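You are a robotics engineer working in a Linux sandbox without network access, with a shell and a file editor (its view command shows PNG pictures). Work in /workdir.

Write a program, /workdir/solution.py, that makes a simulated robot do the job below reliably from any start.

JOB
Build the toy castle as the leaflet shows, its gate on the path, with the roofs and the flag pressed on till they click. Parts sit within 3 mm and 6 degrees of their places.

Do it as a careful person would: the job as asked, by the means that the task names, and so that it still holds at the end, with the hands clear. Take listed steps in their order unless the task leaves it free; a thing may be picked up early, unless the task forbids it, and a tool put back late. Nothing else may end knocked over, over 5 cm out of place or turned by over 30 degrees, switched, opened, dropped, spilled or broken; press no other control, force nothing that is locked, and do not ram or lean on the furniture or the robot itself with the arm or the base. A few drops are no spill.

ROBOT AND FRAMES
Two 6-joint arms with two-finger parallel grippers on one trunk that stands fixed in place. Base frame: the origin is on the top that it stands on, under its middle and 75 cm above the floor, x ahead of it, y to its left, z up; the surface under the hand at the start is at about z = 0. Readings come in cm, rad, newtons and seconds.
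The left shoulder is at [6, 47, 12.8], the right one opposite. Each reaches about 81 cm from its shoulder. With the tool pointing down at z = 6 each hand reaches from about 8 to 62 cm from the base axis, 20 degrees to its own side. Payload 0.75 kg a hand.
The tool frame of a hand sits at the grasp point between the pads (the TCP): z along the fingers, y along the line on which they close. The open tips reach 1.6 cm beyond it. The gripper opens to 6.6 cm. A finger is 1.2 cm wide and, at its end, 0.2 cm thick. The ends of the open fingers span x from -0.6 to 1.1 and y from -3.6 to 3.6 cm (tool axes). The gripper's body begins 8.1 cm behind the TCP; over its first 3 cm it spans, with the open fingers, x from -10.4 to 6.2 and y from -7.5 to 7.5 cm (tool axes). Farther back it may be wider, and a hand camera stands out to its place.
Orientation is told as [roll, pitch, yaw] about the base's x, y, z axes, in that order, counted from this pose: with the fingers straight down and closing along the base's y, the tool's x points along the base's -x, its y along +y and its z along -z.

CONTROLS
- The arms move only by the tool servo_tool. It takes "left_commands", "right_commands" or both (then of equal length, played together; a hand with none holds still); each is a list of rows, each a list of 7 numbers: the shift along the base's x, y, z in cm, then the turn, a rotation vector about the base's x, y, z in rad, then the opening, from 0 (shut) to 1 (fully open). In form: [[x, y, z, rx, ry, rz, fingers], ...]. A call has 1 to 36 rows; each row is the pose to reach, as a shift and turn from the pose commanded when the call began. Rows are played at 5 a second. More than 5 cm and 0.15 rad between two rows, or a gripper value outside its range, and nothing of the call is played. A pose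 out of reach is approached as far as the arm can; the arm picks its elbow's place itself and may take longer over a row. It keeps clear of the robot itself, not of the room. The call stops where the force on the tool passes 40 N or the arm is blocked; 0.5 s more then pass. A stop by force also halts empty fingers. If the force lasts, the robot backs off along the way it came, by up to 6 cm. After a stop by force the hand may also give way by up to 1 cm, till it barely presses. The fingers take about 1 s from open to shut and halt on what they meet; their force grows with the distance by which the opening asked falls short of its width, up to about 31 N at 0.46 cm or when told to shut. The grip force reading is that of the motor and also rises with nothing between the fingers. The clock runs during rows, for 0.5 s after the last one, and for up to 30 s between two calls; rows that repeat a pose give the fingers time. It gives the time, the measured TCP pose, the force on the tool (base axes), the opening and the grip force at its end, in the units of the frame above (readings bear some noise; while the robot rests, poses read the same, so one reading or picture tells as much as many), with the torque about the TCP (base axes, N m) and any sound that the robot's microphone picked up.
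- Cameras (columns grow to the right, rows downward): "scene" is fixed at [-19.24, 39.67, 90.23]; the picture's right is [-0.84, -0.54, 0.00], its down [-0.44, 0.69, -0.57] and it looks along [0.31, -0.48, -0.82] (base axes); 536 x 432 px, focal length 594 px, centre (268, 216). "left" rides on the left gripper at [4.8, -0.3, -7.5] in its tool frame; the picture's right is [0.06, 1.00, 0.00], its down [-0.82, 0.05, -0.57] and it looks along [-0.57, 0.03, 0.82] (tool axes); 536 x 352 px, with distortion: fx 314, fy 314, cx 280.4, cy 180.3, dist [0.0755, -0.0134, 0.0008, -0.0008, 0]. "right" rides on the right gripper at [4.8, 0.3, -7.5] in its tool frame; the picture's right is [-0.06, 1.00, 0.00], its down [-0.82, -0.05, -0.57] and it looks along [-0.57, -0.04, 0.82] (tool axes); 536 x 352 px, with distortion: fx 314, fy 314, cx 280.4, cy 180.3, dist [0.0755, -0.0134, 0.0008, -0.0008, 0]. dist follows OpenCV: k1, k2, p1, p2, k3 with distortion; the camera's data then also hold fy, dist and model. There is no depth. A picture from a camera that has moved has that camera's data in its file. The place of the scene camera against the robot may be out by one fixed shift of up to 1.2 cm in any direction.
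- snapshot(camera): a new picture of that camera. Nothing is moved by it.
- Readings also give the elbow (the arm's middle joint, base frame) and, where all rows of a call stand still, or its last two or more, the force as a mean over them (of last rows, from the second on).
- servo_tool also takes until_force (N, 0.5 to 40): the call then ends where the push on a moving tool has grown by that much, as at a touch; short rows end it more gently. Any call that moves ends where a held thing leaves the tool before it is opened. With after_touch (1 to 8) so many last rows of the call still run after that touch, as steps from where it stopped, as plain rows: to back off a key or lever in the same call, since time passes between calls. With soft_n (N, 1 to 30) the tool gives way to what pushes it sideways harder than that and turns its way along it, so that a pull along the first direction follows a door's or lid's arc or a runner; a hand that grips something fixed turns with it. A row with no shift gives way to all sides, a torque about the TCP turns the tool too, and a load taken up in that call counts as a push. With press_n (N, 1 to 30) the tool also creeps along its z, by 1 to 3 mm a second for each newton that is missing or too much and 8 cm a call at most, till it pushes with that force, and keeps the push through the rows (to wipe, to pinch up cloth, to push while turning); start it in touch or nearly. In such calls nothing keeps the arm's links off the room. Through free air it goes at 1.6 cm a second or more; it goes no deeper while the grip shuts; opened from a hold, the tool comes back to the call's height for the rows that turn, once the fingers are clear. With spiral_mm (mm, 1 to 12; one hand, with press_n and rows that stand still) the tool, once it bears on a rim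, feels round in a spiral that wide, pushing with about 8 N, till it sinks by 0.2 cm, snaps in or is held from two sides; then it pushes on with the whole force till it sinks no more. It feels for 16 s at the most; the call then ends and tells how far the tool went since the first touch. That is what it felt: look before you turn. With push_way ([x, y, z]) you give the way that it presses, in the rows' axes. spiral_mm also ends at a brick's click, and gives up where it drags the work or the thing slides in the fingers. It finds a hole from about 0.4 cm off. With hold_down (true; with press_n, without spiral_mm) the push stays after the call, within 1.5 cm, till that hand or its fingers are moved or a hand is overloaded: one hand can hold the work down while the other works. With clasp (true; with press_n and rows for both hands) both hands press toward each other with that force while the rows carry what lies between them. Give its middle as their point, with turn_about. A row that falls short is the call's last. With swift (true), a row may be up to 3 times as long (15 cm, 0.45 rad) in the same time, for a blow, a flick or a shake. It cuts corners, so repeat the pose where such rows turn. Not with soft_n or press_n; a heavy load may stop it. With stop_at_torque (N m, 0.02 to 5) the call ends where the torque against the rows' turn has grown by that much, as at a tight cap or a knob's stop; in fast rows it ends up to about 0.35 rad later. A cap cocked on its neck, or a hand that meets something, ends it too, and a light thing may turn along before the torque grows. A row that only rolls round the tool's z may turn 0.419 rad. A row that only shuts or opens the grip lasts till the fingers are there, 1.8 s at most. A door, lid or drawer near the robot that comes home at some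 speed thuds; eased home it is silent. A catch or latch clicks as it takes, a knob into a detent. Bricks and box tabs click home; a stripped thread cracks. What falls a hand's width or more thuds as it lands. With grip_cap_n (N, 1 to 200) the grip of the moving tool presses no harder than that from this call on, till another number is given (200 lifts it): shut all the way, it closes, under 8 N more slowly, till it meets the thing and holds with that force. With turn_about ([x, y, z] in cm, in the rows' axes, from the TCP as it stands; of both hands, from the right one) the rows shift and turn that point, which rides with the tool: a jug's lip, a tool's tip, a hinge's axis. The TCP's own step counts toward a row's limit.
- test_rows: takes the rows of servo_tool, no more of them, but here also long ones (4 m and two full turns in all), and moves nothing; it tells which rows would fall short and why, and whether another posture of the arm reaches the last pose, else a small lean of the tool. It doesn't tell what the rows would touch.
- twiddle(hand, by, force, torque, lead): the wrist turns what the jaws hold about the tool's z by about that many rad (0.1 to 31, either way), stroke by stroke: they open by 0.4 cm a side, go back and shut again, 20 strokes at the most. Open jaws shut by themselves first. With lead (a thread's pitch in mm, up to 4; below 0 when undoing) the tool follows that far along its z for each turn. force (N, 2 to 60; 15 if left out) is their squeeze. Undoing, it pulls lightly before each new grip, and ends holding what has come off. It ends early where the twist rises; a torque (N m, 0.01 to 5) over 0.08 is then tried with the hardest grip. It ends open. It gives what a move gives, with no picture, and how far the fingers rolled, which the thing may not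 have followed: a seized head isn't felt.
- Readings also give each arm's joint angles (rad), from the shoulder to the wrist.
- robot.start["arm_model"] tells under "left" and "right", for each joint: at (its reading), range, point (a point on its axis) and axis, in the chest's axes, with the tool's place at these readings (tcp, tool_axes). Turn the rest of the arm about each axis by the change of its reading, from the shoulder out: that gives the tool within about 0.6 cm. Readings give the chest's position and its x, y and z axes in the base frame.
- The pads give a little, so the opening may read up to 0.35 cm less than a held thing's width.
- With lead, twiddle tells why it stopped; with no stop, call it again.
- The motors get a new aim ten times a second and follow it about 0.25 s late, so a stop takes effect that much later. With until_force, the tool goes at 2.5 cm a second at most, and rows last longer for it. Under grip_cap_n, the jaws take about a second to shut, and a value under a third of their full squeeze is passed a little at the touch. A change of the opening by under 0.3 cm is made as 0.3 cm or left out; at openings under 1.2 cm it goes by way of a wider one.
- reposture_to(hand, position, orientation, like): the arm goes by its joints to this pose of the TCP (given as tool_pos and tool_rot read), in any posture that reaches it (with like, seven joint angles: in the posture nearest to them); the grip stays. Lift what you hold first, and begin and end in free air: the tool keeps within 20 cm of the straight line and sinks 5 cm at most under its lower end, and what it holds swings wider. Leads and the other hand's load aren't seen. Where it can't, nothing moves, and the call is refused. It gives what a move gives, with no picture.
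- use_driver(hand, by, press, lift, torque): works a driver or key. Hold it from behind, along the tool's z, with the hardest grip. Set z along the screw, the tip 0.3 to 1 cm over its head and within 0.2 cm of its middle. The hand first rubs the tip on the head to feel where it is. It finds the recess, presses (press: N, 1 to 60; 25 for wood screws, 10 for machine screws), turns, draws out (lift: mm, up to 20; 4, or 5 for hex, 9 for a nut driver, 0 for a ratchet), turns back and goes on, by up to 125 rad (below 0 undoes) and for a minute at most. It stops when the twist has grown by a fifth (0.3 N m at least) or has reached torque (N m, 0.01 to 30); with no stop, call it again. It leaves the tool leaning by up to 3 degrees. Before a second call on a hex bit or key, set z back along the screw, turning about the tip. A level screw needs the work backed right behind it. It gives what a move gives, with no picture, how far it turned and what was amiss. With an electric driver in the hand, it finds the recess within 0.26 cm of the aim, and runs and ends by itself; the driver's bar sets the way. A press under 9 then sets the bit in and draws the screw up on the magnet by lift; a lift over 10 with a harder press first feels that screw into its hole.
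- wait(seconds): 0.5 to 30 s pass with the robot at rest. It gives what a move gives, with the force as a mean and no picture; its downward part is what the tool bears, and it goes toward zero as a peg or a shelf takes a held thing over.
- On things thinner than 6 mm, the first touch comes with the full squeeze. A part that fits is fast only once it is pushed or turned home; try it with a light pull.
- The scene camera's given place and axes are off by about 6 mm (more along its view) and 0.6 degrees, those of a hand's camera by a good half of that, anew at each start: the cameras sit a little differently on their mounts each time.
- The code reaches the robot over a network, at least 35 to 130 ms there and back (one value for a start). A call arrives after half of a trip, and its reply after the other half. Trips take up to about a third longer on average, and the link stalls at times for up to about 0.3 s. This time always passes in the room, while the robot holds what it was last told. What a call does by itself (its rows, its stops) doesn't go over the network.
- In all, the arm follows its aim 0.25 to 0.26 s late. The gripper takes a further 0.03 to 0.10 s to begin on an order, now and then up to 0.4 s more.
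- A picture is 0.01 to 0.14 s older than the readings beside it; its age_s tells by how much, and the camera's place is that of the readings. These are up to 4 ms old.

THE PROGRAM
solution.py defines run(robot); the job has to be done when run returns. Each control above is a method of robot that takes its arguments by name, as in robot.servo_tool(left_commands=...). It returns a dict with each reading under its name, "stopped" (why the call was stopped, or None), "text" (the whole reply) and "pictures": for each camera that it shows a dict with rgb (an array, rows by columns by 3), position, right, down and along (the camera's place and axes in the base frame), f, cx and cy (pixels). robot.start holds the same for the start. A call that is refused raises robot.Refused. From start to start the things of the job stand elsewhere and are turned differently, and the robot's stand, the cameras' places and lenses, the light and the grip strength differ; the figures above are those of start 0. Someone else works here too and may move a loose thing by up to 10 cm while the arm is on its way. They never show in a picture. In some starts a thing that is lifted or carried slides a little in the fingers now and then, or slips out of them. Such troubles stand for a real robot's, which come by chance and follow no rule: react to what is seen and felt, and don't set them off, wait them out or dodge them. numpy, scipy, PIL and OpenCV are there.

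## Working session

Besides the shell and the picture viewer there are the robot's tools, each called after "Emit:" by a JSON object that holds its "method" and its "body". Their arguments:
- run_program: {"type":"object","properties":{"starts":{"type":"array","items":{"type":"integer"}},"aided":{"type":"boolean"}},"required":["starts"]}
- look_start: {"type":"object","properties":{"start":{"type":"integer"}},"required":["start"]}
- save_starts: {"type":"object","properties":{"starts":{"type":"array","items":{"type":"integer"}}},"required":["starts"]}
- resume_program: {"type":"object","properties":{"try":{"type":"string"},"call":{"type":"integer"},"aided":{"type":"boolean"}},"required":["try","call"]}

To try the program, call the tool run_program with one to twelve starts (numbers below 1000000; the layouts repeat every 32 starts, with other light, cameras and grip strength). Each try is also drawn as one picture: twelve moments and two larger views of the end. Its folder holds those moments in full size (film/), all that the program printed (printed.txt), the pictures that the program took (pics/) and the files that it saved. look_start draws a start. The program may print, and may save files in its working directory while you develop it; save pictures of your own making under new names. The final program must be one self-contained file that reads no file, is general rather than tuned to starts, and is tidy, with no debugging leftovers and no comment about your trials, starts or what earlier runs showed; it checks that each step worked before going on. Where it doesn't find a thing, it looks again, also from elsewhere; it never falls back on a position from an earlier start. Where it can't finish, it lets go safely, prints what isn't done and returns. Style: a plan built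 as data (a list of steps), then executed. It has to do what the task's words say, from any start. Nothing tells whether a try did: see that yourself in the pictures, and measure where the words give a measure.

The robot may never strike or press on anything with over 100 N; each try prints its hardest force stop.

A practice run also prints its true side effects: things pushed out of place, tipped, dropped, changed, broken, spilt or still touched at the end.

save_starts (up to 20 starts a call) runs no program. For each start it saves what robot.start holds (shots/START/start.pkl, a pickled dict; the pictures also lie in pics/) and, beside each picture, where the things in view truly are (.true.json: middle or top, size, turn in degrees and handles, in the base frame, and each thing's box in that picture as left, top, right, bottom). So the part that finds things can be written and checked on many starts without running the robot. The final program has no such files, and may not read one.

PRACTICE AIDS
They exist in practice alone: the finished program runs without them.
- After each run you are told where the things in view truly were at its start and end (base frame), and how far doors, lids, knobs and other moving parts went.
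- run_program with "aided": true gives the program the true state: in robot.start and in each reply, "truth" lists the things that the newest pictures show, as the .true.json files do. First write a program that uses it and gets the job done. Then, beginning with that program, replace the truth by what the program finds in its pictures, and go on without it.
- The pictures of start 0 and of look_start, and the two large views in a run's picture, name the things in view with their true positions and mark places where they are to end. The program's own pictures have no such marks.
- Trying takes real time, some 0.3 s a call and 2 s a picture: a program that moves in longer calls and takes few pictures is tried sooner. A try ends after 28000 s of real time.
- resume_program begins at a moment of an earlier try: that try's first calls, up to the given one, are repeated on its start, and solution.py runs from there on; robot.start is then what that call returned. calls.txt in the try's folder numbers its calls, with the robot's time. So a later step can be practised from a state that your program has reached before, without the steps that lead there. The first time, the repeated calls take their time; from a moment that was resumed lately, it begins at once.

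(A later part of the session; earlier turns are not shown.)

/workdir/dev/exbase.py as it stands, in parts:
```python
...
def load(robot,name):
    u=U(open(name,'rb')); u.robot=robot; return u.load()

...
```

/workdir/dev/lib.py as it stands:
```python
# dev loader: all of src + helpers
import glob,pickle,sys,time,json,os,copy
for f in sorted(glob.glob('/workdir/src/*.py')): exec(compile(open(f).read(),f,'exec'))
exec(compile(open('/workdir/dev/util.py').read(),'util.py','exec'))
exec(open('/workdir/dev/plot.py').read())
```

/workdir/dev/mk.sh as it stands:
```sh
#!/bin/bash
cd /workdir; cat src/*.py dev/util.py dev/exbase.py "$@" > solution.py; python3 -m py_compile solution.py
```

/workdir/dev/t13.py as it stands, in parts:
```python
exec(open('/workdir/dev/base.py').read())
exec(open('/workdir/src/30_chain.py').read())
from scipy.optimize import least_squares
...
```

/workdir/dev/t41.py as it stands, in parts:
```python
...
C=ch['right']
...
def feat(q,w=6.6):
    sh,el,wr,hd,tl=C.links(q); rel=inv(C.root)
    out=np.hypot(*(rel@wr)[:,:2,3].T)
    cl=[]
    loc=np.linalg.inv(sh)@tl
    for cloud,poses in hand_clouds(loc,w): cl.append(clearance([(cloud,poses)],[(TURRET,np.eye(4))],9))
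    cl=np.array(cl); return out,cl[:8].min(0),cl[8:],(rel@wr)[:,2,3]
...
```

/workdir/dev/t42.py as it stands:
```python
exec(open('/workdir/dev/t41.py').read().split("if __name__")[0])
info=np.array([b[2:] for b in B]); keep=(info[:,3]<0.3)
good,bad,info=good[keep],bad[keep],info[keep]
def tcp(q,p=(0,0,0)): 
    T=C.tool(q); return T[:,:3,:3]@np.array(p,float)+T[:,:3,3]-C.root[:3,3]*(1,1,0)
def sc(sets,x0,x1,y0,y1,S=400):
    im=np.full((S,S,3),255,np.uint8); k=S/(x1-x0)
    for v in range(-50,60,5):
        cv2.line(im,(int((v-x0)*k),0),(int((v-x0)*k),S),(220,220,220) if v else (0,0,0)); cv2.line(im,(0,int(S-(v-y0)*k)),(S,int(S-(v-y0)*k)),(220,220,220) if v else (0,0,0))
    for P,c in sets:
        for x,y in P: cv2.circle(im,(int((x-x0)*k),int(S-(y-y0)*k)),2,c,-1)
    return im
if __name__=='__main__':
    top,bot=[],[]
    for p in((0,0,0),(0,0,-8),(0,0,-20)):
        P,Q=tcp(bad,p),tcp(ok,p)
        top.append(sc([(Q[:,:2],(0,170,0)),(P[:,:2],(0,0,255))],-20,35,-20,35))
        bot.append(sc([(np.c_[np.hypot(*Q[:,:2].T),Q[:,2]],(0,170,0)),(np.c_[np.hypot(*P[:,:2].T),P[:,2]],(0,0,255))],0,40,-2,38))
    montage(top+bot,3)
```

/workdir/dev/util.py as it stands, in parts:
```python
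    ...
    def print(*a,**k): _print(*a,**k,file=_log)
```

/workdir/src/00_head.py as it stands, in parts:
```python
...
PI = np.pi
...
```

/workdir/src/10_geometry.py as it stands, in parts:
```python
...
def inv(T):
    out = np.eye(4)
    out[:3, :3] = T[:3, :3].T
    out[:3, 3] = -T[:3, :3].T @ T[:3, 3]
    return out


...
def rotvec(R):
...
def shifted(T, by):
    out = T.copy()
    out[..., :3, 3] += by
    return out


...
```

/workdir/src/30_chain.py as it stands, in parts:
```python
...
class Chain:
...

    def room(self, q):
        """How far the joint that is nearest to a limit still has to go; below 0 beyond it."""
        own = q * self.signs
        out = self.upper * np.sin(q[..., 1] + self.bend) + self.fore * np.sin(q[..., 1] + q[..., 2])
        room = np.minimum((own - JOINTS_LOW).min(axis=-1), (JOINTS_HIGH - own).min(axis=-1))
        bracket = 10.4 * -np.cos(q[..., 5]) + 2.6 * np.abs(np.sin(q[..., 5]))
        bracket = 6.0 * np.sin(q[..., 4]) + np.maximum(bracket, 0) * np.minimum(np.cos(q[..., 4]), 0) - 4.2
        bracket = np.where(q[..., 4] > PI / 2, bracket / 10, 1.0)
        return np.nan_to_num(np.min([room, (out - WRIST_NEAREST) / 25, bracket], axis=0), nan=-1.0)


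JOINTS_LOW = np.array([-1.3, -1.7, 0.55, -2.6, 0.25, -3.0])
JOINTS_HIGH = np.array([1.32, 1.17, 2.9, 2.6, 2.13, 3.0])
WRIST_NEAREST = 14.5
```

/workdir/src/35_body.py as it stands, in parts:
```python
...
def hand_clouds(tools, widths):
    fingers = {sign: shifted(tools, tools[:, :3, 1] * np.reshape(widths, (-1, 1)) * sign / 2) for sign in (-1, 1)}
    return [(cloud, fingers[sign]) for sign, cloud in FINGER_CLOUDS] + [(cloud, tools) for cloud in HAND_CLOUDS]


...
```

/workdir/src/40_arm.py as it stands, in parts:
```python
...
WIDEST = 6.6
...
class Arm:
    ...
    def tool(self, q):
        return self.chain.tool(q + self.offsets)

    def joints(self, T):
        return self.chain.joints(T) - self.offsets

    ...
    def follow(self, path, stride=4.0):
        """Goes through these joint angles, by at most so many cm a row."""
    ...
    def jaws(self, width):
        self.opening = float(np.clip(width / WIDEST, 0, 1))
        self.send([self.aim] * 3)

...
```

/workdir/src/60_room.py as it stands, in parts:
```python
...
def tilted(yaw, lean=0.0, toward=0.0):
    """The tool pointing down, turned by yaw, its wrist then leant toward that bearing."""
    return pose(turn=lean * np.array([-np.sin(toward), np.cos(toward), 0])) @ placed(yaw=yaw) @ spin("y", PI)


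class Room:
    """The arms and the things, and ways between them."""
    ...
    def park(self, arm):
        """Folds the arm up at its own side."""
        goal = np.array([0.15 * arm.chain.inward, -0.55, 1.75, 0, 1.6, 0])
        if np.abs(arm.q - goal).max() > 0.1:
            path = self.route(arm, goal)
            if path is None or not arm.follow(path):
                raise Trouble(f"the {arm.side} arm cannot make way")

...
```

View /workdir/view/a.png

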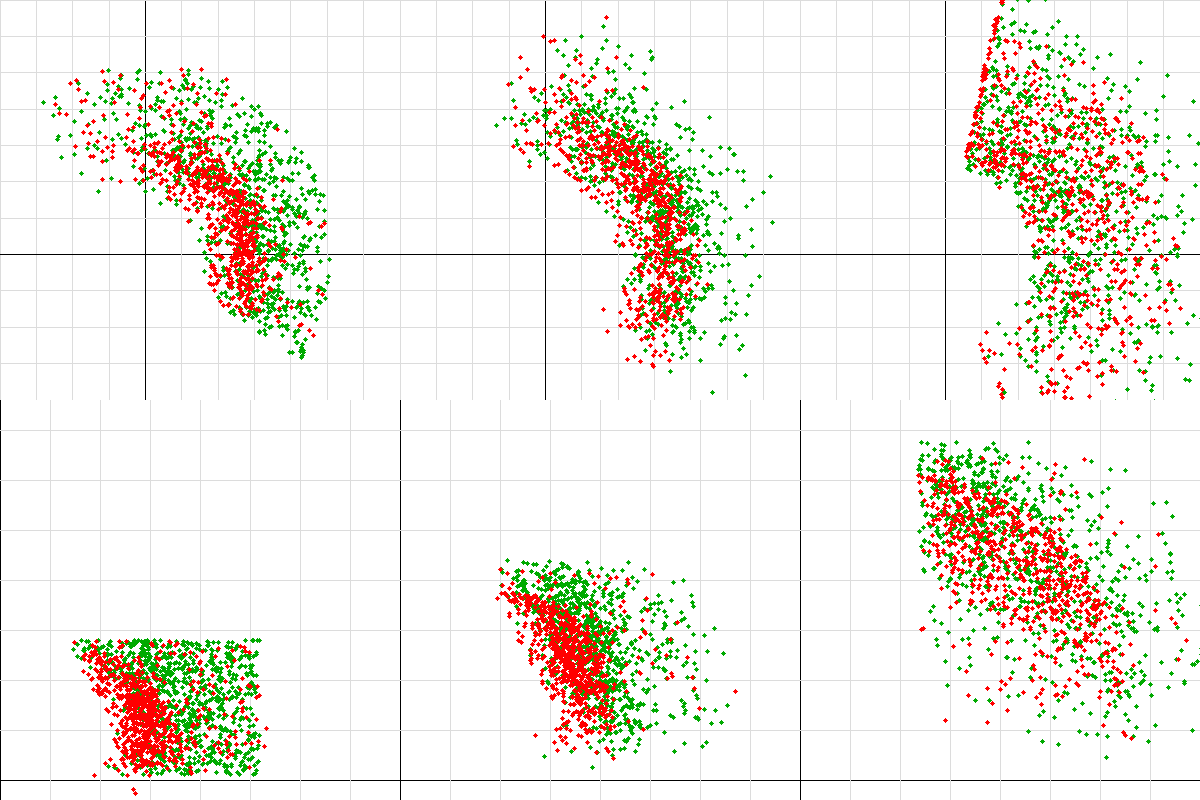

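```bash
cd /workdir; cat > dev/t43.py <<'E'
exec(open('/workdir/dev/t42.py').read().split("if __name__=='__main__':\n    top")[0])
allok=np.vstack([good,ok])
def pts(q,which,w=6.6):
    tl=shifted(C.tool(q),-C.root[:3,3]*(1,1,0)); out=[]
    for k,(cloud,poses) in enumerate(hand_clouds(tl,w)):
        if k in which: out.append((cloud.points@np.swapaxes(poses[:,:3,:3],1,2)+poses[:,None,:3,3]).reshape(-1,3))
    return np.vstack(out)
if __name__=='__main__':
  for name,which,w in(('fingers open',range(8),6.6),('fingers .35',range(8),2.3),('rail',[8],6.6),('motor',[9],6.6),('d405',[10],6.6),('cam',[11],6.6)):
    P=pts(allok,which,w); r=np.hypot(P[:,0],P[:,1]); b=np.degrees(np.arctan2(P[:,1],P[:,0]))
    print(name)
    for z in range(-1,20,2):
        print(f'{z:3d}',' '.join(f'{np.min(r[(abs(b-c)<7.5)&(abs(P[:,2]-z-1)<1)],initial=99):5.1f}' for c in range(-30,135,15)))
E
python3 dev/t43.py 2>&1 | awk '1' | cut -c1-80
```

```text
fingers open
 -1   7.7  10.2  10.9   9.9   9.6  10.3   7.8   7.5   7.3   6.6   6.6
  1  10.9  10.8  10.4   9.8   9.8  10.2   8.0   7.5   6.8   6.6   6.8
  3  11.2  10.9  10.6  10.9  11.3  11.2   9.3  10.3   9.2  11.4  11.7
  5  11.4  11.0  10.7  11.0  11.5  11.3  10.7  10.0  10.6  11.2  13.1
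  7   7.2   9.1   9.8   7.2   8.3   8.0   8.1   9.3  10.2  11.1  11.7
  9   6.8   6.4   6.7   6.0   6.1   6.3   6.0   6.2   6.4   7.6   9.8
 11   5.6   5.5   4.7   4.0   5.5   4.3   4.2   5.3   5.5   7.0   8.3
 13   5.0   5.0   3.8   3.7   3.8   4.5   3.8   3.6   3.8   6.1   6.2
 15   4.3   4.0   3.6   3.6   3.7   4.6   3.9   4.0   4.2   5.2   6.4
 17   4.3   3.8   3.6   3.5   3.6   3.5   3.5   4.1   4.5   5.0   6.6
 19   5.1   3.8   3.5   3.5   3.5   3.8   4.1   4.2   4.6   6.2   6.7
fingers .35
 -1   8.2   7.8   9.5  11.1  11.2  10.1  10.3   9.6   9.0   8.8   8.7
  1   9.1   9.1   9.2  10.6  10.6  10.0  10.0   8.7   8.5   8.4   8.3
  3  11.0  10.5  10.8  10.4  11.0  10.3   9.4   9.1   8.8   9.5  11.6
  5  10.2  10.0  10.9   9.8  10.6  10.3  10.6  10.4  10.4  11.0  11.1
  7   8.5   8.4   8.8   8.0   8.1   8.1   8.2   8.4   9.9  10.6  10.4
  9   8.5   7.9   7.4   7.6   7.7   7.3   7.0   7.1   8.4   9.1   9.9
 11   7.6   6.3   6.6   5.9   5.6   6.4   6.0   5.1   7.0   8.7   8.4
 13   7.0   6.3   5.8   5.7   5.8   6.4   5.4   5.3   6.8   7.0   9.3
 15   6.4   6.5   5.7   5.6   5.7   5.7   5.4   6.1   6.3   7.4   9.1
 17   6.4   6.0   5.6   5.5   5.1   5.3   5.8   5.9   6.5   8.2   8.8
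 19   8.0   6.3   5.9   5.5   5.6   5.1   6.1   6.5   6.9   8.5   9.1
rail
 -1  11.1  12.8  12.8  12.8  12.8  11.2  10.3  10.3  11.4  12.4  99.0
  1  12.2  11.2  10.0  11.5  12.7  10.0   9.3  10.6  11.0  11.6  99.0
  3  11.3   9.9   9.9  10.2  12.3  11.9  10.9  10.9  11.3  11.1  99.0
  5  11.1  11.4  10.1  10.6  11.6  11.5  12.4  10.0  10.2  10.9  11.6
  7  11.6   9.9   9.7  10.0  10.5  10.2   9.2   9.5  10.6  10.8  11.7
  9   9.2   8.9   8.5   8.0   7.6   6.6   8.6   8.6   9.7  10.6  12.1
 11   7.9   7.6   7.7   8.0   6.8   6.2   7.7   7.4   6.5   8.4   9.2
 13   7.1   5.6   4.5   4.3   6.0   6.1   5.6   5.5   6.0   8.3   7.3
 15   4.2   4.2   4.7   4.3   4.3   3.6   4.5   5.4   6.7   6.2   6.4
 17   4.8   4.0   6.1   4.2   4.2   3.9   3.9   4.3   4.4   5.4   8.1
 19   3.7   3.8   3.2   4.1   3.6   2.3   4.2   4.1   4.5   4.8   6.7
motor
 -1  13.8  21.7  18.2  17.3  20.4  20.4  17.4  16.4  14.1  17.7  99.0
  1  12.7  13.3  17.3  17.3  17.0  15.1  13.9  14.6  13.3  17.0  99.0
  3  11.1  11.9  12.7  16.5  14.3  13.5  12.5  12.9  13.4  15.0  99.0
  5  11.0  11.9  12.6  12.9  13.4  13.2  11.1  13.3  13.8  15.1  99.0
  7  13.5  11.7  12.2  13.3  12.8  12.7  11.3  12.2  13.2  14.1  99.0
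  9  12.6  11.6  12.2  11.6  10.6  11.7  12.2  11.6  10.7  12.2  16.4
 11  10.4  10.4  10.8  11.1  10.3  10.8   9.7  11.6  10.8  11.6  16.6
 13   8.7   9.2   8.7  10.1  10.1   9.7  10.2  10.9   9.6  11.1  16.8
 15   9.3   9.3   7.4   9.4   8.2   9.3   9.4  10.2  10.1  11.2  16.1
 17   9.6   7.6   7.4   7.7   8.0   8.1   8.8   9.6   9.5  11.4  99.0
 19   8.8   7.7   7.3   6.4   7.7   6.9   7.4   8.5   9.5  11.8  99.0
d405
 -1  18.8  17.5  11.0  10.4   9.3  10.1  10.1  13.5  16.8  17.1  99.0
  1  14.3  15.7  11.6  10.0   9.6   9.4   9.4   9.6  13.3  99.0  99.0
  3  11.0  13.3  12.3  11.3  10.8  10.0  10.7   9.4  10.3  35.9  99.0
  5  10.5  11.6  10.0  10.9  10.9  10.9   9.8  10.2  14.1  28.6  99.0
  7   9.0  10.7  10.2   9.0   8.1   7.1   8.5   9.3  10.4  10.0  99.0
  9   8.3   7.9   6.8   5.1   5.2   4.5   5.9   6.4   7.0   5.4  13.3
 11   5.3   5.9   6.5   5.1   4.9   4.7   5.5   6.1   5.1   5.2   5.5
 13   6.1   6.1   6.0   4.0   4.7   5.0   5.3   5.5   5.0   5.0   5.9
 15   6.4   3.0   2.2   3.1   3.0   3.4   2.4   3.2   3.5   5.2   6.1
 17   2.0   1.8   1.6   1.6   3.2   3.1   2.7   3.5   3.4   5.4   5.5
 19   1.8   1.6   1.6   2.8   1.7   3.1   2.2   3.3   3.4   4.7   8.4
cam
 -1  12.5  10.5  11.2  17.5  17.1  18.1  13.5  14.3  15.5  14.9  99.0
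  1  11.1  10.2  12.6  14.4  11.8  12.0  11.1  10.4  15.2  14.2  99.0
  3  11.4  12.9  10.4  10.8  11.1  11.8  11.1  10.2  11.1  13.4  15.7
  5  10.2  11.5  10.7  11.1  10.1  11.7  10.5  10.0  10.6  11.4  12.4
  7   8.6  10.1   9.8   8.6   8.5   8.6   8.3   8.7   9.2  10.6  13.8
  9   7.4   7.1   9.2   7.7   7.6   8.2   8.3   8.7   7.4   8.3  99.0
 11   7.0   6.1   8.1   6.8   7.7   7.0   6.8   8.0   8.4   9.2   9.6
 13   6.6   6.2   7.3   7.4   7.3   7.2   7.8   6.3   6.3   6.5   9.5
 15   6.8   5.4   6.6   7.1   6.1   7.9   8.1   6.5   6.6   9.7  10.1
 17   6.3   4.8   5.3   7.2   7.1   5.5   4.3   4.1   5.5   7.0  10.0
 19   6.3   6.2   8.3   6.2   4.9   3.7   4.6   4.4   6.0   8.3   9.9
```

```bash
cd /workdir; cat > dev/t44.py <<'E'
exec(open('/workdir/dev/t43.py').read().split("if __name__=='__main__':\n  for name")[0])
o=feat(bad)[0]; rest=(bad[:,0]<1.3)&(o>14.6)
mid=((good+bad)/2)[rest]; op=info[rest,0]; left=info[rest,1]; okop=np.array([x[1] for x in OK])
def cloudpts(q,w):
    tl=shifted(C.tool(q),-C.root[:3,3]*(1,1,0))
    return [(cloud.points@np.swapaxes(poses[:,:3,:3],1,2)+poses[:,None,:3,3],cloud.extra) for cloud,poses in hand_clouds(tl,w)]
def cyl(P,R,H): 
    a,b=np.hypot(P[...,0],P[...,1])-R,P[...,2]-H
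    return np.where((a>0)&(b>0),np.hypot(a,b),np.maximum(a,b))
def dist(cp,f): return np.array([f(P).min(1) for P,e in cp])
if __name__=='__main__':
  for w in (6.6,2.3):
    d=dist(cloudpts(mid,w),lambda P:cyl(P,9,5)); dm=d.min(0); fing=d.argmin(0)<8
    for v in (1.0,.35): print(w,v,(fing&(op==v)).sum(),np.percentile(dm[fing&(op==v)],[5,25,50,75,95]).round(1))
  d=dist(cloudpts(mid,6.6*op),lambda P:cyl(P,9,5)); k=d.argmin(0)
  for j in range(13):
    if (k==j).sum(): print(j,(k==j).sum(),np.percentile(d.min(0)[k==j],[5,25,50,75,95]).round(1))
E
python3 dev/t44.py
```

```text
6.6 1.0 350 [1.5 2.4 3.  3.6 4.3]
6.6 0.35 180 [1.6 2.4 3.1 3.8 4.5]
2.3 1.0 326 [1.8 2.9 3.8 4.6 5.4]
2.3 0.35 166 [1.9 3.2 3.9 4.8 5.7]
0 256 [1.6 2.4 3.2 3.8 5. ]
1 14 [2.1 2.7 3.3 4.9 7.7]
2 1 [3.8 3.8 3.8 3.8 3.8]
4 223 [1.9 2.5 3.3 4.1 5.4]
5 20 [2.3 3.  3.3 3.5 4.8]
6 2 [2.3 2.7 3.2 3.7 4. ]
8 32 [1.7 2.6 3.5 4.4 7.8]
10 32 [0.5 2.  2.7 3.4 4.9]
11 22 [1.5 2.  2.3 2.9 6. ]
```

```bash
cd /workdir; cat > dev/t45.py <<'E'
exec(open('/workdir/dev/t44.py').read().split("if __name__=='__main__':\n  for w in")[0])
cp=cloudpts(mid,6.6); P=np.concatenate([p for p,e in cp],1); grp=np.concatenate([[k]*p.shape[1] for k,(p,e) in enumerate(cp)])
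P=P[:,(grp<2)|((grp>3)&(grp<6))|(grp==8)|(grp==10)|(grp==11)]; grp=grp[(grp<2)|((grp>3)&(grp<6))|(grp==8)|(grp==10)|(grp==11)]
def rbox(P,a,b,c,H,x0=0):
    d=np.stack([np.abs(P[...,0]-x0)-a+c,np.abs(P[...,1])-b+c],-1); h=np.linalg.norm(np.maximum(d,0),axis=-1)+np.minimum(d.max(-1),0)-c
    z=P[...,2]-H; return np.where((h>0)&(z>0),np.hypot(h,z),np.maximum(h,z))
def model(p):
    ex=np.where(grp<8,0,np.where(grp==8,p[5],np.where(grp==10,p[6],p[7])))
    return (rbox(P,*p[:4])-p[4]-ex).min(1)
for c0 in(1,6):
    r=least_squares(model,[10,9,c0,5,2,0,0,0],loss='soft_l1',f_scale=.3); e=model(r.x); print(r.x.round(2),np.percentile(e,[1,5,25,50,75,95,99]).round(2))
T=shifted(C.tool(mid),-C.root[:3,3]*(1,1,0)); d=rbox(P,*r.x[:4]); k=d.argmin(1); near=P[np.arange(len(P)),k]
for i in np.argsort(-np.abs(e))[:30]: print(e[i].round(1),mid[i].round(2),T[i,:3,3].round(1),grp[k[i]],near[i].round(1))
# where in the tool frame do the residuals vary
loc=np.einsum('nji,nj->ni',T[:,:3,:3],-near*(1,1,0)); loc/=np.linalg.norm(loc,axis=1,keepdims=True); f=grp[k]<8
A=np.c_[np.ones(f.sum()),np.abs(loc[f,0]),np.abs(loc[f,1]),loc[f,2],loc[f,0]]; print(np.linalg.lstsq(A,np.clip(e[f],-1.5,1.5),rcond=None)[0])
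E
python3 dev/t45.py
```

```text
[16.45 15.57 13.45 14.46 -5.65 -0.25 -0.88 -0.67] [-1.41 -0.51 -0.2  -0.01  0.21  0.96  2.79]
[16.65 15.76 13.63 14.67 -5.85 -0.25 -0.88 -0.67] [-1.41 -0.5  -0.2  -0.01  0.21  0.95  2.78]
-4.6 [-0.86  0.42  2.44  0.25  1.41 -0.52] [ 9.2 -3.2  0.5] 0 [ 5.7 -3.8 -1.4]
4.3 [-1.18  0.27  2.38  0.74  1.59 -0.76] [18.  -8.5  7. ] 11 [ 10.2 -11.   10.5]
4.3 [-1.18 -0.14  2.48  0.72  1.72 -1.3 ] [16.2 -5.1 13.8] 1 [12.4 -9.7 11.7]
4.0 [-1.17  0.25  2.45  0.76  1.32 -0.83] [18.4 -9.2  2.9] 11 [ 10.5 -10.3   7.1]
3.9 [-1.19 -0.63  2.54  0.54  1.48 -1.65] [13.7 -6.8 13.7] 4 [12.4 -3.3 12.7]
3.8 [-1.18  0.19  2.46  0.92  1.66 -0.98] [20.1 -7.1 10.5] 11 [11.4 -9.  11.6]
3.4 [-1.18  0.05  2.61  1.21  1.19  0.49] [ 23.3 -10.9   6.1] 8 [11.1 -9.4  8.7]
-3.1 [0.92 0.39 2.56 0.46 1.37 2.53] [-3.2 10.2  1.6] 5 [3.5 6.8 1.3]
2.8 [ 1.05 -0.48  2.63 -0.57  1.7   2.54] [11.9 -0.8 13.3] 0 [ 8.6 -2.4 11.6]
2.8 [-1.16 -0.19  2.64  1.14  1.17 -0.1 ] [ 22.7 -10.2   9.5] 8 [11.3 -8.2 10.7]
2.7 [-1.18  0.03  2.44  0.8   1.64 -0.16] [18.5 -7.3 11.7] 1 [11.8 -7.9 11.5]
2.6 [ 1.27 -0.48  2.66 -0.62  1.72  1.96] [12.2  0.8 13.4] 4 [13.2  3.8 11.3]
-2.1 [ 0.08  0.25  2.44  0.32  1.39 -0.17] [10.5  7.1  2.1] 0 [8.3 3.9 0.8]
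1.9 [ 0.61 -0.43  2.51 -0.28  1.66  2.36] [10.   0.1 12.1] 4 [12.7 -1.6 10.3]
-1.7 [0.21 0.33 2.63 0.96 1.42 0.88] [ 6.8 18.   4.7] 10 [7.2 5.1 0.8]
-1.6 [-1.11  0.35  2.36  0.34  1.58 -0.43] [10.9 -7.1  4. ] 0 [ 7.5 -6.4  2.1]
-1.6 [1.27 0.33 2.36 0.08 1.48 0.1 ] [ 1.8 11.3  2.1] 0 [4.3 8.1 2.1]
1.6 [-0.97  0.05  2.47  0.37  1.91  0.83] [ 9.5 -1.6 13.2] 4 [12.4 -1.  10.4]
1.6 [ 1.03 -0.06  2.64 -1.26  1.46 -1.4 ] [24.6  4.2 12.8] 10 [10.4  6.2  9.1]
1.5 [-0.74 -0.33  2.47  0.26  1.75 -2.53] [ 9.1 -1.6 12.8] 0 [12.  -0.2 10.4]
1.5 [ 1.27 -0.57  2.54  0.16  1.52 -1.91] [-0.1 10.2 11.1] 4 [ 0.3  6.5 10.3]
1.5 [-1.19 -0.54  2.61  0.41  1.64  0.52] [ 9.7 -2.8 11.9] 0 [ 6.5 -1.1 10.3]
1.4 [-0.11 -0.19  2.64 -0.34  0.43 -3.02] [24.4 -5.4  1.4] 10 [11.3 -1.8  9.4]
-1.4 [0.39 0.35 2.64 1.08 1.43 0.9 ] [ 4.  20.5  5.2] 10 [6.7 6.2 1.7]
1.3 [ 0.72 -0.27  2.49 -0.27  1.65  1.95] [10.3  1.8 10.9] 4 [12.1  2.   7.6]
1.3 [ 0.54 -0.38  2.74 -0.07  0.77  2.93] [14.1  7.3  1.7] 10 [4.7 1.9 9.6]
1.3 [ 1.03 -0.19  2.69 -1.27  1.38 -1.42] [24.2  3.8 12.9] 10 [10.8  4.7  9.2]
-1.3 [ 0.23  0.39  2.45  0.49  1.51 -0.71] [ 6.9 11.3  3.4] 0 [7.2 7.1 1.3]
1.2 [-1.17 -0.26  2.47  0.35  1.83 -0.94] [ 8.8 -4.  13.8] 0 [ 8.1 -4.7 10.1]
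1.2 [ 0.49 -0.53  2.66  0.46  1.55  1.13] [ 1.2 10.6 10.4] 0 [-1.6  8.2 10. ]
[ 0.223 -0.129 -0.025 -0.273 -0.052]
```

```bash
cd /workdir; cat > dev/t46.py <<'E'
exec(open('/workdir/dev/t44.py').read().split("if __name__=='__main__':\n  for w in")[0])
K=np.array([(x,s*y,z) for s in(-1,1) for x,y,z in((0.25,3.6,1.6),(0.25,5.3,-2.4),(-2.3,7.2,-8),(2.7,7.2,-8),(-10,2.3,-8.3),(-10,2.3,-13.7),(5.8,1,-6.6))])
def P_(q):
    T=shifted(C.tool(q),-C.root[:3,3]*(1,1,0)); return K@np.swapaxes(T[:,:3,:3],1,2)+T[:,None,:3,3]
use=mid[:,0]>-1.16; Pm,Po=P_(mid[use]),P_(ok)
def model(p,P):
    r=np.hypot(P[...,0],p[1]*P[...,1]); z=P[...,2]
    return np.minimum(np.maximum(r-p[0],(z-p[2]+p[3]*(r-p[0]))/np.hypot(1,p[3])),r-p[4]).min(1)
r=least_squares(lambda p:model(p,Pm),[11,1.05,8,.5,4],loss='soft_l1',f_scale=.3); e=model(r.x,Pm); print(r.x.round(2),np.percentile(e,[1,5,25,50,75,90,95,99]).round(2))
print(np.percentile(model(r.x,Po),[0,1,5,10,25]).round(2))
for p in([11.2,1.07,9,.5,5.5],[11.3,1.07,9.5,0,6]):
    e=model(p,Pm); print(p,np.percentile(e,[1,5,25,50,75,90,95,99]).round(2),(e>.6).mean())
    for i in np.argsort(-e)[:8]: print('  ',e[i].round(1),mid[use][i].round(2))
print(np.sort(bad[:,0])[:12].round(2),np.sort(ok[:,0])[:5].round(2),np.sort(ok[:,0])[-8:].round(3), np.sort(feat(ok)[0])[:10].round(1))
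E
python3 dev/t46.py
```

```text
[11.67  1.    8.49  0.25  4.09] [-1.83 -1.06 -0.37 -0.    0.37  0.81  1.09  1.71]
[-4.4  -1.17 -0.23  0.33  1.37]
[11.2, 1.07, 9, 0.5, 5.5] [-2.15 -1.13 -0.15  0.45  0.9   1.32  1.52  2.02] 0.40237691001697795
   2.5 [ 0.77 -0.27  2.57  0.36  1.2  -0.03]
   2.4 [ 0.76 -0.53  2.68 -0.19  0.97 -0.36]
   2.2 [-0.32 -0.47  2.67 -0.07  0.87 -0.76]
   2.2 [ 0.88 -0.41  2.61  0.1   1.04  0.56]
   2.1 [-0.04 -0.02  2.53 -0.37  1.09 -1.54]
   2.1 [ 0.5  -0.44  2.66 -0.05  0.85  1.91]
   2.0 [ 1.01 -0.53  2.7  -0.26  0.86  1.35]
   2.0 [ 0.8  -0.48  2.68 -0.42  1.02 -0.02]
[11.3, 1.07, 9.5, 0, 6] [-1.99 -0.98 -0.14  0.36  0.79  1.18  1.4   1.85] 0.36502546689303905
   2.3 [ 0.76 -0.53  2.68 -0.19  0.97 -0.36]
   2.2 [ 0.77 -0.27  2.57  0.36  1.2  -0.03]
   2.1 [ 0.88 -0.41  2.61  0.1   1.04  0.56]
   2.0 [ 1.01 -0.53  2.7  -0.26  0.86  1.35]
   2.0 [ 0.5  -0.44  2.66 -0.05  0.85  1.91]
   1.9 [-0.32 -0.47  2.67 -0.07  0.87 -0.76]
   1.8 [-0.44 -0.34  2.55 -0.02  1.11 -2.09]
   1.8 [-0.31 -0.34  2.6  -0.1   1.1   0.68]
[-1.21 -1.21 -1.2  -1.2  -1.19 -1.19 -1.19 -1.19 -1.19 -1.19 -1.19 -1.19] [-1.17 -1.17 -1.11 -1.07 -1.06] [1.343 1.346 1.351 1.352 1.354 1.354 1.355 1.357] [11.8 11.9 12.  12.  12.  12.  12.2 12.2 12.2 12.2]
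```

```bash
cd /workdir; python3 - <<'E'
import re
p='src/30_chain.py'; s=open(p).read()
old=s[s.index('    def room(self, q):'):]
new='''    def room(self, q):
        """How far the arm is from the nearest of its limits, roughly in rad; below 0 beyond it.

        The limits are the joints' ends, the camera's bracket against the forearm, and the hand against the arm's foot.
        """
        own = q * self.signs
        ends = np.minimum((own - JOINTS_LOW).min(axis=-1), (JOINTS_HIGH - own).min(axis=-1))
        bracket = 10.4 * -np.cos(q[..., 5]) + 2.6 * np.abs(np.sin(q[..., 5]))
        bracket = 6.0 * np.sin(q[..., 4]) + np.maximum(bracket, 0) * np.minimum(np.cos(q[..., 4]), 0) - 4.2
        bracket = np.where(q[..., 4] > PI / 2, bracket / 10, 1.0)
        x, y, z = np.moveaxis((inv(self.root) @ self.tool(q))[..., :3, :] @ HAND_CORNERS.T, -2, 0)
        out = np.hypot(x, y)
        foot = np.minimum(np.maximum(out - 12.1, z + out / 4 + 0.9), out - 4.6).min(axis=-1)
        return np.nan_to_num(np.min([ends, bracket, foot / 25], axis=0), nan=-1.0)


JOINTS_LOW = np.array([-1.15, -1.7, 0.55, -2.6, 0.25, -3.0])
JOINTS_HIGH = np.array([1.33, 1.17, 2.9, 2.6, 2.13, 3.0])
HAND_CORNERS = np.array([(x, sign * y, z, 1) for sign in (-1, 1) for x, y, z in (
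    (0.25, 3.6, 1.6), (0.25, 5.3, -2.4), (-2.3, 7.2, -8), (2.7, 7.2, -8), (-10, 2.3, -8.3), (-10, 2.3, -13.7), (5.8, 1, -6.6))])
'''
open(p,'w').write(s.replace(old,new))
E
cat > dev/t47.py <<'E'
exec(open('/workdir/dev/t42.py').read().split("if __name__=='__main__':\n    top")[0])
r=C.room((good+bad)/2); print(np.percentile(r,[1,25,50,75,90,95,99]).round(3),(r>.025).mean()); o=feat(bad)[0]
for i in np.argsort(-r)[:10]: print(r[i].round(3),bad[i].round(2),o[i].round(1))
print((C.room(ok)>.025).mean(), np.sort(o)[:10], r[o<14].round(2))
E
python3 dev/t47.py; cat dev/t17.py; cat dev/t35.py
```

```text
[-0.094 -0.032 -0.019 -0.007  0.01   0.022  0.047] 0.04217687074829932
0.059 [-0.98  0.05  2.48  0.38  1.91  0.84] 24.7
0.058 [-0.14 -0.41  2.68  0.23  0.87 -2.55] 16.6
0.058 [-0.33 -0.47  2.68 -0.07  0.86 -0.77] 15.7
0.056 [ 0.38 -0.35  2.64  0.3   0.95  0.42] 17.8
0.052 [ 0.8  -0.48  2.69 -0.43  1.01 -0.02] 15.4
0.051 [ 1.04 -0.06  2.65 -1.28  1.46 -1.42] 19.8
0.051 [ 0.74 -0.54  2.67  0.    1.01 -2.57] 15.1
0.049 [ 0.17 -0.28  2.56 -0.5   1.29 -1.19] 20.1
0.044 [ 0.61 -0.43  2.52 -0.29  1.66  2.39] 18.9
0.043 [-0.04 -0.02  2.54 -0.37  1.09 -1.55] 22.9
0.6682080924855491 [11.868 11.969 12.078 12.155 12.223 12.334 12.392 12.45  12.773 12.813] [-0.02 -0.02  0.01  0.   -0.02 -0.01 -0.03 -0.04 -0.01 -0.03 -0.04 -0.01 -0.01 -0.01 -0.02 -0.04 -0.02 -0.07 -0.04 -0.06  0.   -0.02 -0.02 -0.02 -0.11 -0.03 -0.01  0.02 -0.04  0.01  0.   -0.   -0.01
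 -0.1  -0.01 -0.02  0.02  0.01 -0.03]
exec(open('/workdir/dev/lib.py').read()); exec(open('/workdir/dev/exbase.py').read())
class R: pass
for st in map(int,sys.argv[1:]):
    r=R(); r.start=pickle.load(open(f'shots/{st}/start.pkl','rb')); room=Room(r); room.bound(64,-62.5,54)
    from_truth(room,truth_of(st))
    for t in room.all_of(FLAG):
        for b in room.all_of(BOARD):
            if b.shape.bulk.distance(apply(inv(b.pose),apply(t.pose,[(0,0,1.5)])))[0]<0: t.local=shifted(t.local,.9*Z)
    line=f'{st:2d} '; src=list(room.things); t0=time.time(); first={id(t):min(picks(room,a,t)[0].min() for a in room.arms) for t in src if t.kind in(DARK_ROOF,GATE,FLAG) and gap(t.pose,room.base.pose)[0]<28}
    for step in PLAN:
        G=room.base.pose@step.place; c=[t for t in src if t.kind is (DARK_ROOF if step.kind is RED_ROOF else step.kind)]
        if c:
            th=c[0]; src.remove(th); ch=Choice(room,th,step,G); cost,a,k,tool=ch.pick()
            s='----' if a is None else a.side[0].upper()+('' if cost>=ch.direct[a][k] else '>')+('~' if gap(tool,ch.grips.tools[k])[1]>.01 else '')+f'{cost:.1f}'
            if cost>7 and id(th) in first: s+=f'({first[id(th)]:.0f})'
            room.things.remove(th)
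        else: s='?'
        line+=f'{s:7s} '; room.things.append(Thing(step.kind,G))
    print(line,round(time.time()-t0),flush=True)
exec(open('/workdir/dev/lib.py').read()); exec(open('/workdir/dev/exbase.py').read())
class R: pass
def upto(st,n):
    r=R(); r.start=pickle.load(open(f'shots/{st}/start.pkl','rb')); room=Room(r); room.bound(64,-62.5,54)
    from_truth(room,truth_of(st)); src=list(room.things)
    for i,step in enumerate(PLAN):
        G=room.base.pose@step.place; c=[t for t in src if t.kind is (DARK_ROOF if step.kind is RED_ROOF else step.kind)]
        if i==n: return room,c[0],step,G
        if c: src.remove(c[0]); room.things.remove(c[0])
        room.things.append(Thing(step.kind,G))
if __name__=='__main__':
  for spec in sys.argv[1:]:
    st,n=map(int,spec.split('/')); room,th,step,G=upto(st,n); ch=Choice(room,th,step,G)
    print(spec,step.name,'at',six(th.pose),'->',six(G),'base yaw',round(yaw_of(room.base.pose)/DEG))
    for a in room.arms:
        c,_=picks(room,a,th); print('  ',a.side,'picks',np.isfinite(c).sum(),round(c.min(),1),'puts',np.isfinite(ch.direct[a]).sum(),round(ch.direct[a].min(),1))
    print('   near',[(t.kind.name,t.pose[:2,3].round(0).tolist()) for t in room.things if t is not th and gap(t.pose,th.pose)[0]<(25 if t.kind in (LEAFLET,BOARD) else 12)])
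```

```bash
cd /workdir; export OMP_NUM_THREADS=1 OPENBLAS_NUM_THREADS=1; (python3 dev/t17.py $(seq 0 15) > /tmp/a.txt 2>&1 &) ; python3 dev/t17.py $(seq 16 31) > /tmp/b.txt 2>&1; sleep 20; cat /tmp/a.txt /tmp/b.txt
```

```text
 0 R~5.7   L0.8    L0.8    R0.5    R0.3    R~2.8   R2.3    L1.0    L1.0    L2.0    R>6.3    10
 1 L0.8    L0.9    L1.1    R1.0    R0.0    R~3.2   R2.2    L~7.7(1) L2.2    L1.0    R4.5     9
 2 L1.7    L0.3    L2.7    R0.2    R0.0    R0.2    R1.4    L1.0    L3.2    L2.4    R5.7     9
 3 L1.9    L0.8    L1.1    R0.8    R0.0    R0.8    R1.9    L3.5    L2.1    L1.9    R3.8     7
 4 L1.0    L1.2    L1.9    R0.4    R0.0    R1.2    R2.5    L1.6    L2.8    L1.5    R4.4     9
 5 L1.1    L0.9    L1.3    R0.0    R0.5    R~2.2   R2.0    L1.3    L1.0    L2.2    R>6.2    10
 6 L0.2    R0.7    L~9.5   R0.0    R0.0    R0.2    R1.3    L3.3    L4.1    L1.5    R>6.0    14
 7 L1.8    L0.4    L0.0    R0.4    R5.1    R0.7    R2.5    L1.0    L0.8    L1.2    R>~8.5   12
 8 L0.8    L0.0    L0.5    R2.2    R4.9    R>4.8   R5.6    L0.6    L1.0    L2.6    R>5.4    14
 9 L>8.1   L1.3    L2.2    R2.6    R0.0    R>5.8   R1.7    L0.6    L2.4    L1.9    R~5.8    10
10 L0.8    L1.0    L1.0    R0.7    R0.0    R0.7    ?       L1.2    L1.4    L1.9    R>6.1    8
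11 L0.7    L0.0    L>8.3   R5.1    R5.1    R>~6.6  R6.5    L0.6    L1.8    L2.5    R>5.8    18
12 L1.5    L~5.6   L2.5    R0.8    R0.0    R0.0    R1.3    L0.6    L3.0    L1.9    R>8.1    11
13 L0.2    L0.2    ?       R1.9    L~7.0   ----    R2.9    L1.0    L1.0    L0.6    R>5.3    9
14 L0.7    L0.5    L1.1    R3.4    R0.3    R~4.7   R2.7    L1.0    L1.9    L1.2    R5.2     10
15 L0.0    L1.3    L1.5    R0.9    R0.2    R0.2    ?       L2.3    L2.1    L0.6    R>5.5    9
16 L0.3    L0.3    L0.7    R>5.6   R0.4    R~7.4(5) R2.7    L2.3    L1.5    L2.5    R4.5     9
17 L1.4    L0.3    L1.9    R0.0    R0.0    R1.0    R2.2    L2.2    L2.9    L1.9    R4.7     10
18 L0.8    L1.1    L1.0    R0.9    R0.2    R0.7    R1.3    L2.3    L2.1    L1.0    R3.8     7
19 L1.3    L2.0    L~7.3   R1.0    R0.0    R>6.1   R1.3    L1.0    L2.6    L1.8    R4.4     12
20 L1.2    L0.5    L0.6    R>30.0  R1.2    R1.8    R2.8    L1.0    L1.0    L~6.7   R4.3     11
21 L1.0    L0.6    L0.2    R0.1    R1.5    ?       R1.8    L1.0    L2.2    L1.9    R>5.8    10
22 L0.8    L1.4    L1.8    R1.2    R0.9    R>~20.5 R4.3    L1.7    L3.3    L1.1    R4.3     11
23 L0.0    L1.0    L1.5    R1.1    R0.2    R0.2    R1.5    L2.1    L2.0    L0.7    R>5.8    10
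24 L1.1    L0.0    L1.3    R4.4    R4.6    L~10.4(2) R5.5    ----(inf) L2.3    L1.1    R>6.0    18
25 L1.8    L1.5    L0.2    R0.3    R1.1    R0.0    R1.3    L1.9    L1.0    L3.2    R>8.0(1)  9
26 L1.7    L1.9    L1.4    R0.8    R0.2    R~4.2   R1.3    L2.0    L1.9    L0.6    R>5.3    9
27 L1.6    L0.8    L0.8    R0.3    R0.6    R0.7    R2.3    L1.0    L1.0    L2.1    R>6.1    9
28 L0.2    L~8.5   ?       R>31.0  R0.8    R0.4    R2.0    L2.1    L1.0    L1.7    R>5.0    12
29 L6.6    L2.1    L0.2    R0.2    R0.7    R0.0    R1.3    L3.2    L1.6    L2.7    R>8.5(1)  10
30 L2.2    L2.0    L0.1    R0.2    R0.5    R0.0    R1.3    R1.8    L2.5    L2.5    ----     7
31 L1.1    L1.8    L1.7    R1.5    R1.2    R>~9.8  R4.4    L1.0    L2.8    L1.7    R>8.6    11
```

```bash
cd /workdir; export OMP_NUM_THREADS=1; python3 dev/t35.py 13/5 22/5 24/7 30/10 31/5 20/3 28/3 9/0 6/2 2>&1 | cut -c1-200
```

```text
13/5 gate at [ 39.56 -23.66   0.8   77.24  55.09  55.09] -> [28.38  2.07  1.33  0.    0.    9.  ] base yaw 9
   left picks 0 inf puts 32 0.0
   right picks 0 inf puts 22 1.1
   near [('portcullis', [35.0, -25.0]), ('leaflet', [55.0, -5.0]), ('board', [31.0, -18.0])]
22/5 gate at [  8.1 -33.2   0.    0.    0.  137. ] -> [  15.28   -0.83    1.33    0.      0.   -100.  ] base yaw -100
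   left picks 0 inf puts 36 1.9
   right picks 14 4.2 puts 0 inf
   near [('board', [27.0, -32.0])]
24/7 left roof at [-2.4 14.4  0.   0.   0.  45. ] -> [  23.79   11.39    7.7     0.      0.   -124.  ] base yaw -154
   left picks 0 inf puts 240 0.0
   right picks 0 inf puts 102 0.9
   near []
30/10 flag at [  7.77 -32.32   0.64  77.24  55.09  55.09] -> [15.5  -5.61 14.5   0.    0.   -8.  ] base yaw 82
   left picks 0 inf puts 20 3.0
   right picks 0 inf puts 35 0.8
   near [('board', [30.0, -34.0])]
31/5 gate at [ 39.7 -36.3   0.    0.    0.  173. ] -> [  15.4     1.92    1.33    0.      0.   -119.  ] base yaw -119
   left picks 0 inf puts 44 1.1
   right picks 57 0.0 puts 0 inf
   near [('portcullis', [28.0, -36.0]), ('board', [24.0, -30.0])]
20/3 left wall at [ 26.7 -25.9   0.9   0.    0.  -72. ] -> [ 24.48  11.22   1.33   0.     0.   167.  ] base yaw -73
   left picks 4 3.6 puts 28 0.0
   right picks 72 0.0 puts 0 inf
   near [('wall', [32.0, -24.0]), ('board', [33.0, -28.0])]
28/3 left wall at [ 11.6 -21.5   0.9   0.    0.  -95. ] -> [  18.55    4.43    1.33    0.      0.   -120.  ] base yaw 0
   left picks 2 5.2 puts 34 1.2
   right picks 47 1.0 puts 0 inf
   near [('wall', [16.0, -22.0]), ('board', [16.0, -26.0])]
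9/0 tall tower at [ 56.1  21.3   0.    0.    0.  -23. ] -> [ 34.98  -5.48   0.5    0.     0.   154.  ] base yaw -116
   left picks 78 0.3 puts 33 0.8
   right picks 0 inf puts 71 0.0
   near []
6/2 right tower at [ 48.6  25.4   0.    0.    0.  106. ] -> [ 33.39 -16.24   0.5    0.     0.   146.  ] base yaw -4
   left picks 164 0.0 puts 1 4.0
   right picks 0 inf puts 105 0.0
   near []
```

Emit:
{"method": "look_start", "body": {"start": 30}}

```text
time: 0.0
left_tool_pos: [32.05, 15.13, 26.4]
left_tool_rot: [0.009, 0.009, 0.0]
left_wrist_force: [0.7, -0.6, 0.3]
left_moment: [-0.03, -0.04, -0.01]
left_width: 6.6
left_grasp_force: 0.1
left_joint angles: [0.885, 0.204, 0.0, 1.185, 0.002, 1.765, 0.885]
left_elbow: [13.49, 37.8, 40.99]
right_tool_pos: [32.74, -13.53, 21.2]
right_tool_rot: [-0.009, 0.007, 0.002]
right_wrist_force: [0.4, 0.8, 0.3]
right_moment: [0.03, -0.01, 0.01]
right_width: 6.6
right_grasp_force: 0.0
right_joint angles: [0.897, 0.246, 0.0, 1.3, 0.0, 1.607, 0.894]
right_elbow: [14.2, -36.78, 40.4]
chest position: [-0.01, -0.01, 12.81]
chest axes: [[1.0, 0.0, 0.0], [0.0, 1.0, 0.0], [0.0, 0.0, 1.0]]
pictures: runs/029_start30/pics/000_scene.png, runs/029_start30/pics/000_right.png, runs/029_start30/pics/000_left.png
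```

View /workdir/runs/029_start30/pics/000_scene.png

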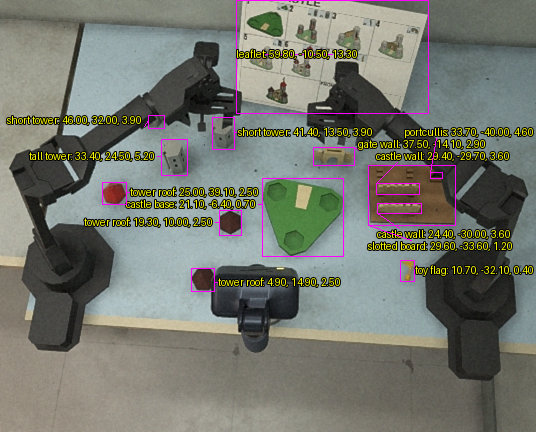

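```bash
cd /workdir; python3 - <<'E'
import json,glob
for st in (30,22,24,13):
    seen=set()
    for f in glob.glob(f'shots/{st}/pics/*.true.json'):
        for t in json.load(open(f))['things']:
            k=(t['name'],tuple(t['centre']))
            if k not in seen and (st!=24 or 'roof' in t['name'] or 'base' in t['name']) and ('tower' not in t['name'] or st==24): seen.add(k); print(st,t['name'],t['centre'],t['yaw'],t.get('tilt'),t.get('size'))
E
```

```text
30 castle base [21.1, -6.4, 0.7] 82.0 0 [19.4, 18.7, 1.3]
30 castle wall [24.4, -30.0, 3.6] -88.0 0 [9.6, 0.6, 5.3]
30 castle wall [29.4, -29.7, 3.6] -88.0 0 [9.6, 0.6, 5.3]
30 gate wall [37.5, -14.1, 2.9] -91.0 0 [9.6, 1.6, 5.8]
30 portcullis [33.7, -40.0, 4.6] -88.0 2 [3.4, 0.3, 7.4]
30 toy flag [10.7, -32.1, 0.4] 71.0 96 [3.6, 1.3, 5.4]
30 slotted board [29.6, -33.6, 1.2] -88.0 0 [20.2, 15.0, 2.3]
30 leaflet [59.8, -10.5, 13.3] -98.0 0 [42.0, 19.3, 26.5]
22 castle base [20.8, -1.8, 0.7] -100.0 0 [19.4, 18.7, 1.3]
22 castle wall [21.8, -29.1, 3.6] -84.0 0 [9.6, 0.6, 5.3]
22 castle wall [26.7, -28.6, 3.6] -84.0 0 [9.6, 0.6, 5.3]
22 gate wall [8.1, -33.2, 2.9] 137.0 0 [9.6, 1.6, 5.8]
22 portcullis [31.6, -38.6, 4.6] -84.0 2 [3.4, 0.3, 7.4]
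22 toy flag [24.7, -17.2, 0.4] -47.0 96 [3.6, 1.3, 5.4]
22 leaflet [51.1, -8.6, 13.3] -92.0 0 [42.0, 19.3, 26.5]
22 slotted board [27.1, -32.5, 1.2] -84.0 0 [20.2, 15.0, 2.3]
24 castle base [20.4, 3.5, 0.7] -154.0 0 [19.4, 18.7, 1.3]
24 tower roof [-2.4, 14.4, 2.5] 45.0 0 [6.0, 5.2, 4.9]
24 tower roof [16.6, 26.6, 2.5] -33.0 0 [6.0, 5.2, 4.9]
24 tower roof [27.2, 22.0, 2.5] -3.0 0 [6.0, 5.2, 4.9]
13 castle base [27.5, 7.6, 0.7] 9.0 0 [19.4, 18.7, 1.3]
13 castle wall [26.2, -14.1, 3.6] -91.0 0 [9.6, 0.6, 5.3]
13 castle wall [31.2, -14.2, 3.6] -91.0 0 [9.6, 0.6, 5.3]
13 gate wall [42.3, -24.6, 0.9] 71.0 90 [9.6, 1.6, 5.8]
13 portcullis [34.9, -24.7, 4.6] -91.0 2 [3.4, 0.3, 7.4]
13 toy flag [4.2, -13.2, 0.4] -140.0 96 [3.6, 1.3, 5.4]
13 leaflet [55.2, -5.2, 13.3] -89.0 0 [42.0, 19.3, 26.5]
13 slotted board [31.2, -18.1, 1.2] -91.0 0 [20.2, 15.0, 2.3]
```

```bash
cd /workdir; cat > dev/ex31.py <<'E'
def run(robot):
    room=Room(robot); out=[]; 
    for arm in room.arms:
        arm.jaws(WIDEST); arm.follow([arm.q-(0,.3,0,0,0,0)])
    for arm in room.arms: room.park(arm)
    for arm in room.arms[1:]:
      s=arm.chain.inward
      arm.follow([np.array([0.5*s,-0.3,1.75,0,1.5,0])])
      for w in (6.6,2.0):
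        arm.jaws(w); n=0; rnd=np.random.default_rng(int(robot.start['left_tool_pos'][0]*100))
        while n<350:
            r,b,z=rnd.uniform((8,-0.3,1.0),(17,1.9,9)); yaw,lean,tw=rnd.uniform((-PI,0,-PI),(PI,1.0,PI))
            T=shifted(tilted(yaw,lean,tw),arm.chain.root[:3,3]*(1,1,0)+(r*np.cos(b),s*r*np.sin(b),z))
            q=arm.chain.joints(T); T2=shifted(T,7*np.array([np.cos(b),s*np.sin(b),0])); q2=arm.chain.joints(T2)
            if not (abs(q[0])<1.33 and arm.chain.room(q2)>0.0 and abs(q[5])<2.5 and abs(q[3])<2 and arm.chain.room(q)<0.0 and np.abs(q-q2).max()<1): continue
            n+=1
            q0=arm.chain.joints(arm.aim)
            qs=np.vstack([np.linspace(q0,q2,9)[1:],np.linspace(q2,q,29)[1:]]); Ts=arm.chain.tool(qs)
            rows=[[*(T[:3,3]-arm.aim[:3,3]),*rotvec(T[:3,:3]@arm.aim[:3,:3].T),arm.opening] for T in Ts]
            try: r=robot.test_rows(**{arm.side+'_commands':np.round(rows,5).tolist()}); txt=r['text']
            except robot.Refused as e: txt='REFUSED '+str(e)
            out.append((arm.side,qs,w,txt))
      room.park(arm)
    pickle.dump((robot.start['arm_model'],robot.start['chest position'],robot.start['chest axes'],out),open('rows.pkl','wb'))
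E
dev/mk.sh dev/ex31.py
```

```text
(no output)
```

Emit:
{"method": "run_program", "body": {"starts": [24]}}

```text
start 24: the program ran to its end; ended at 42 s after 710 calls; force stops 0; side effects: none; picture: runs/030_start24/film.png
truly, at the start (base frame, cm): castle base middle [20.4, 3.5, 0.7], turned -154.0 degrees; short tower middle [42.2, 34.8, 3.9], turned 118.0 degrees; short tower middle [30.9, 37.8, 3.9], turned -64.0 degrees; tall tower middle [22.7, 38.0, 5.2], turned -63.0 degrees; castle wall middle [20.3, -24.4, 3.6], turned -92.0 degrees; castle wall middle [25.3, -24.6, 3.6], turned -92.0 degrees; gate wall middle [9.0, -17.6, 2.9], turned 56.0 degrees; portcullis middle [28.8, -35.1, 4.6], turned -92.0 degrees; tower roof middle [-2.4, 14.4, 2.5], turned 45.0 degrees; tower roof middle [16.6, 26.6, 2.5], turned -33.0 degrees; tower roof middle [27.2, 22.0, 2.5], turned -3.0 degrees; toy flag middle [41.3, -18.9, 0.4], turned 178.0 degrees; slotted board middle [25.2, -28.5, 1.2], turned -92.0 degrees; leaflet middle [53.4, 7.9, 13.3], turned -96.0 degrees
truly, at the end (base frame, cm): castle base middle [20.4, 3.5, 0.7], turned -154.0 degrees; short tower middle [42.2, 34.8, 3.9], turned 118.0 degrees; short tower middle [30.9, 37.8, 3.9], turned -64.0 degrees; tall tower middle [22.7, 38.0, 5.2], turned -63.0 degrees; castle wall middle [20.3, -24.4, 3.6], turned -92.0 degrees; castle wall middle [25.3, -24.6, 3.6], turned -92.0 degrees; gate wall middle [9.0, -17.6, 2.9], turned 56.0 degrees; portcullis middle [28.8, -35.1, 4.6], turned -92.0 degrees; tower roof middle [-2.4, 14.4, 2.5], turned 45.0 degrees; tower roof middle [16.6, 26.6, 2.5], turned -33.0 degrees; tower roof middle [27.2, 22.0, 2.5], turned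 -3.0 degrees; toy flag middle [41.3, -18.9, 0.4], turned 178.0 degrees; slotted board middle [25.2, -28.5, 1.2], turned -92.0 degrees
```

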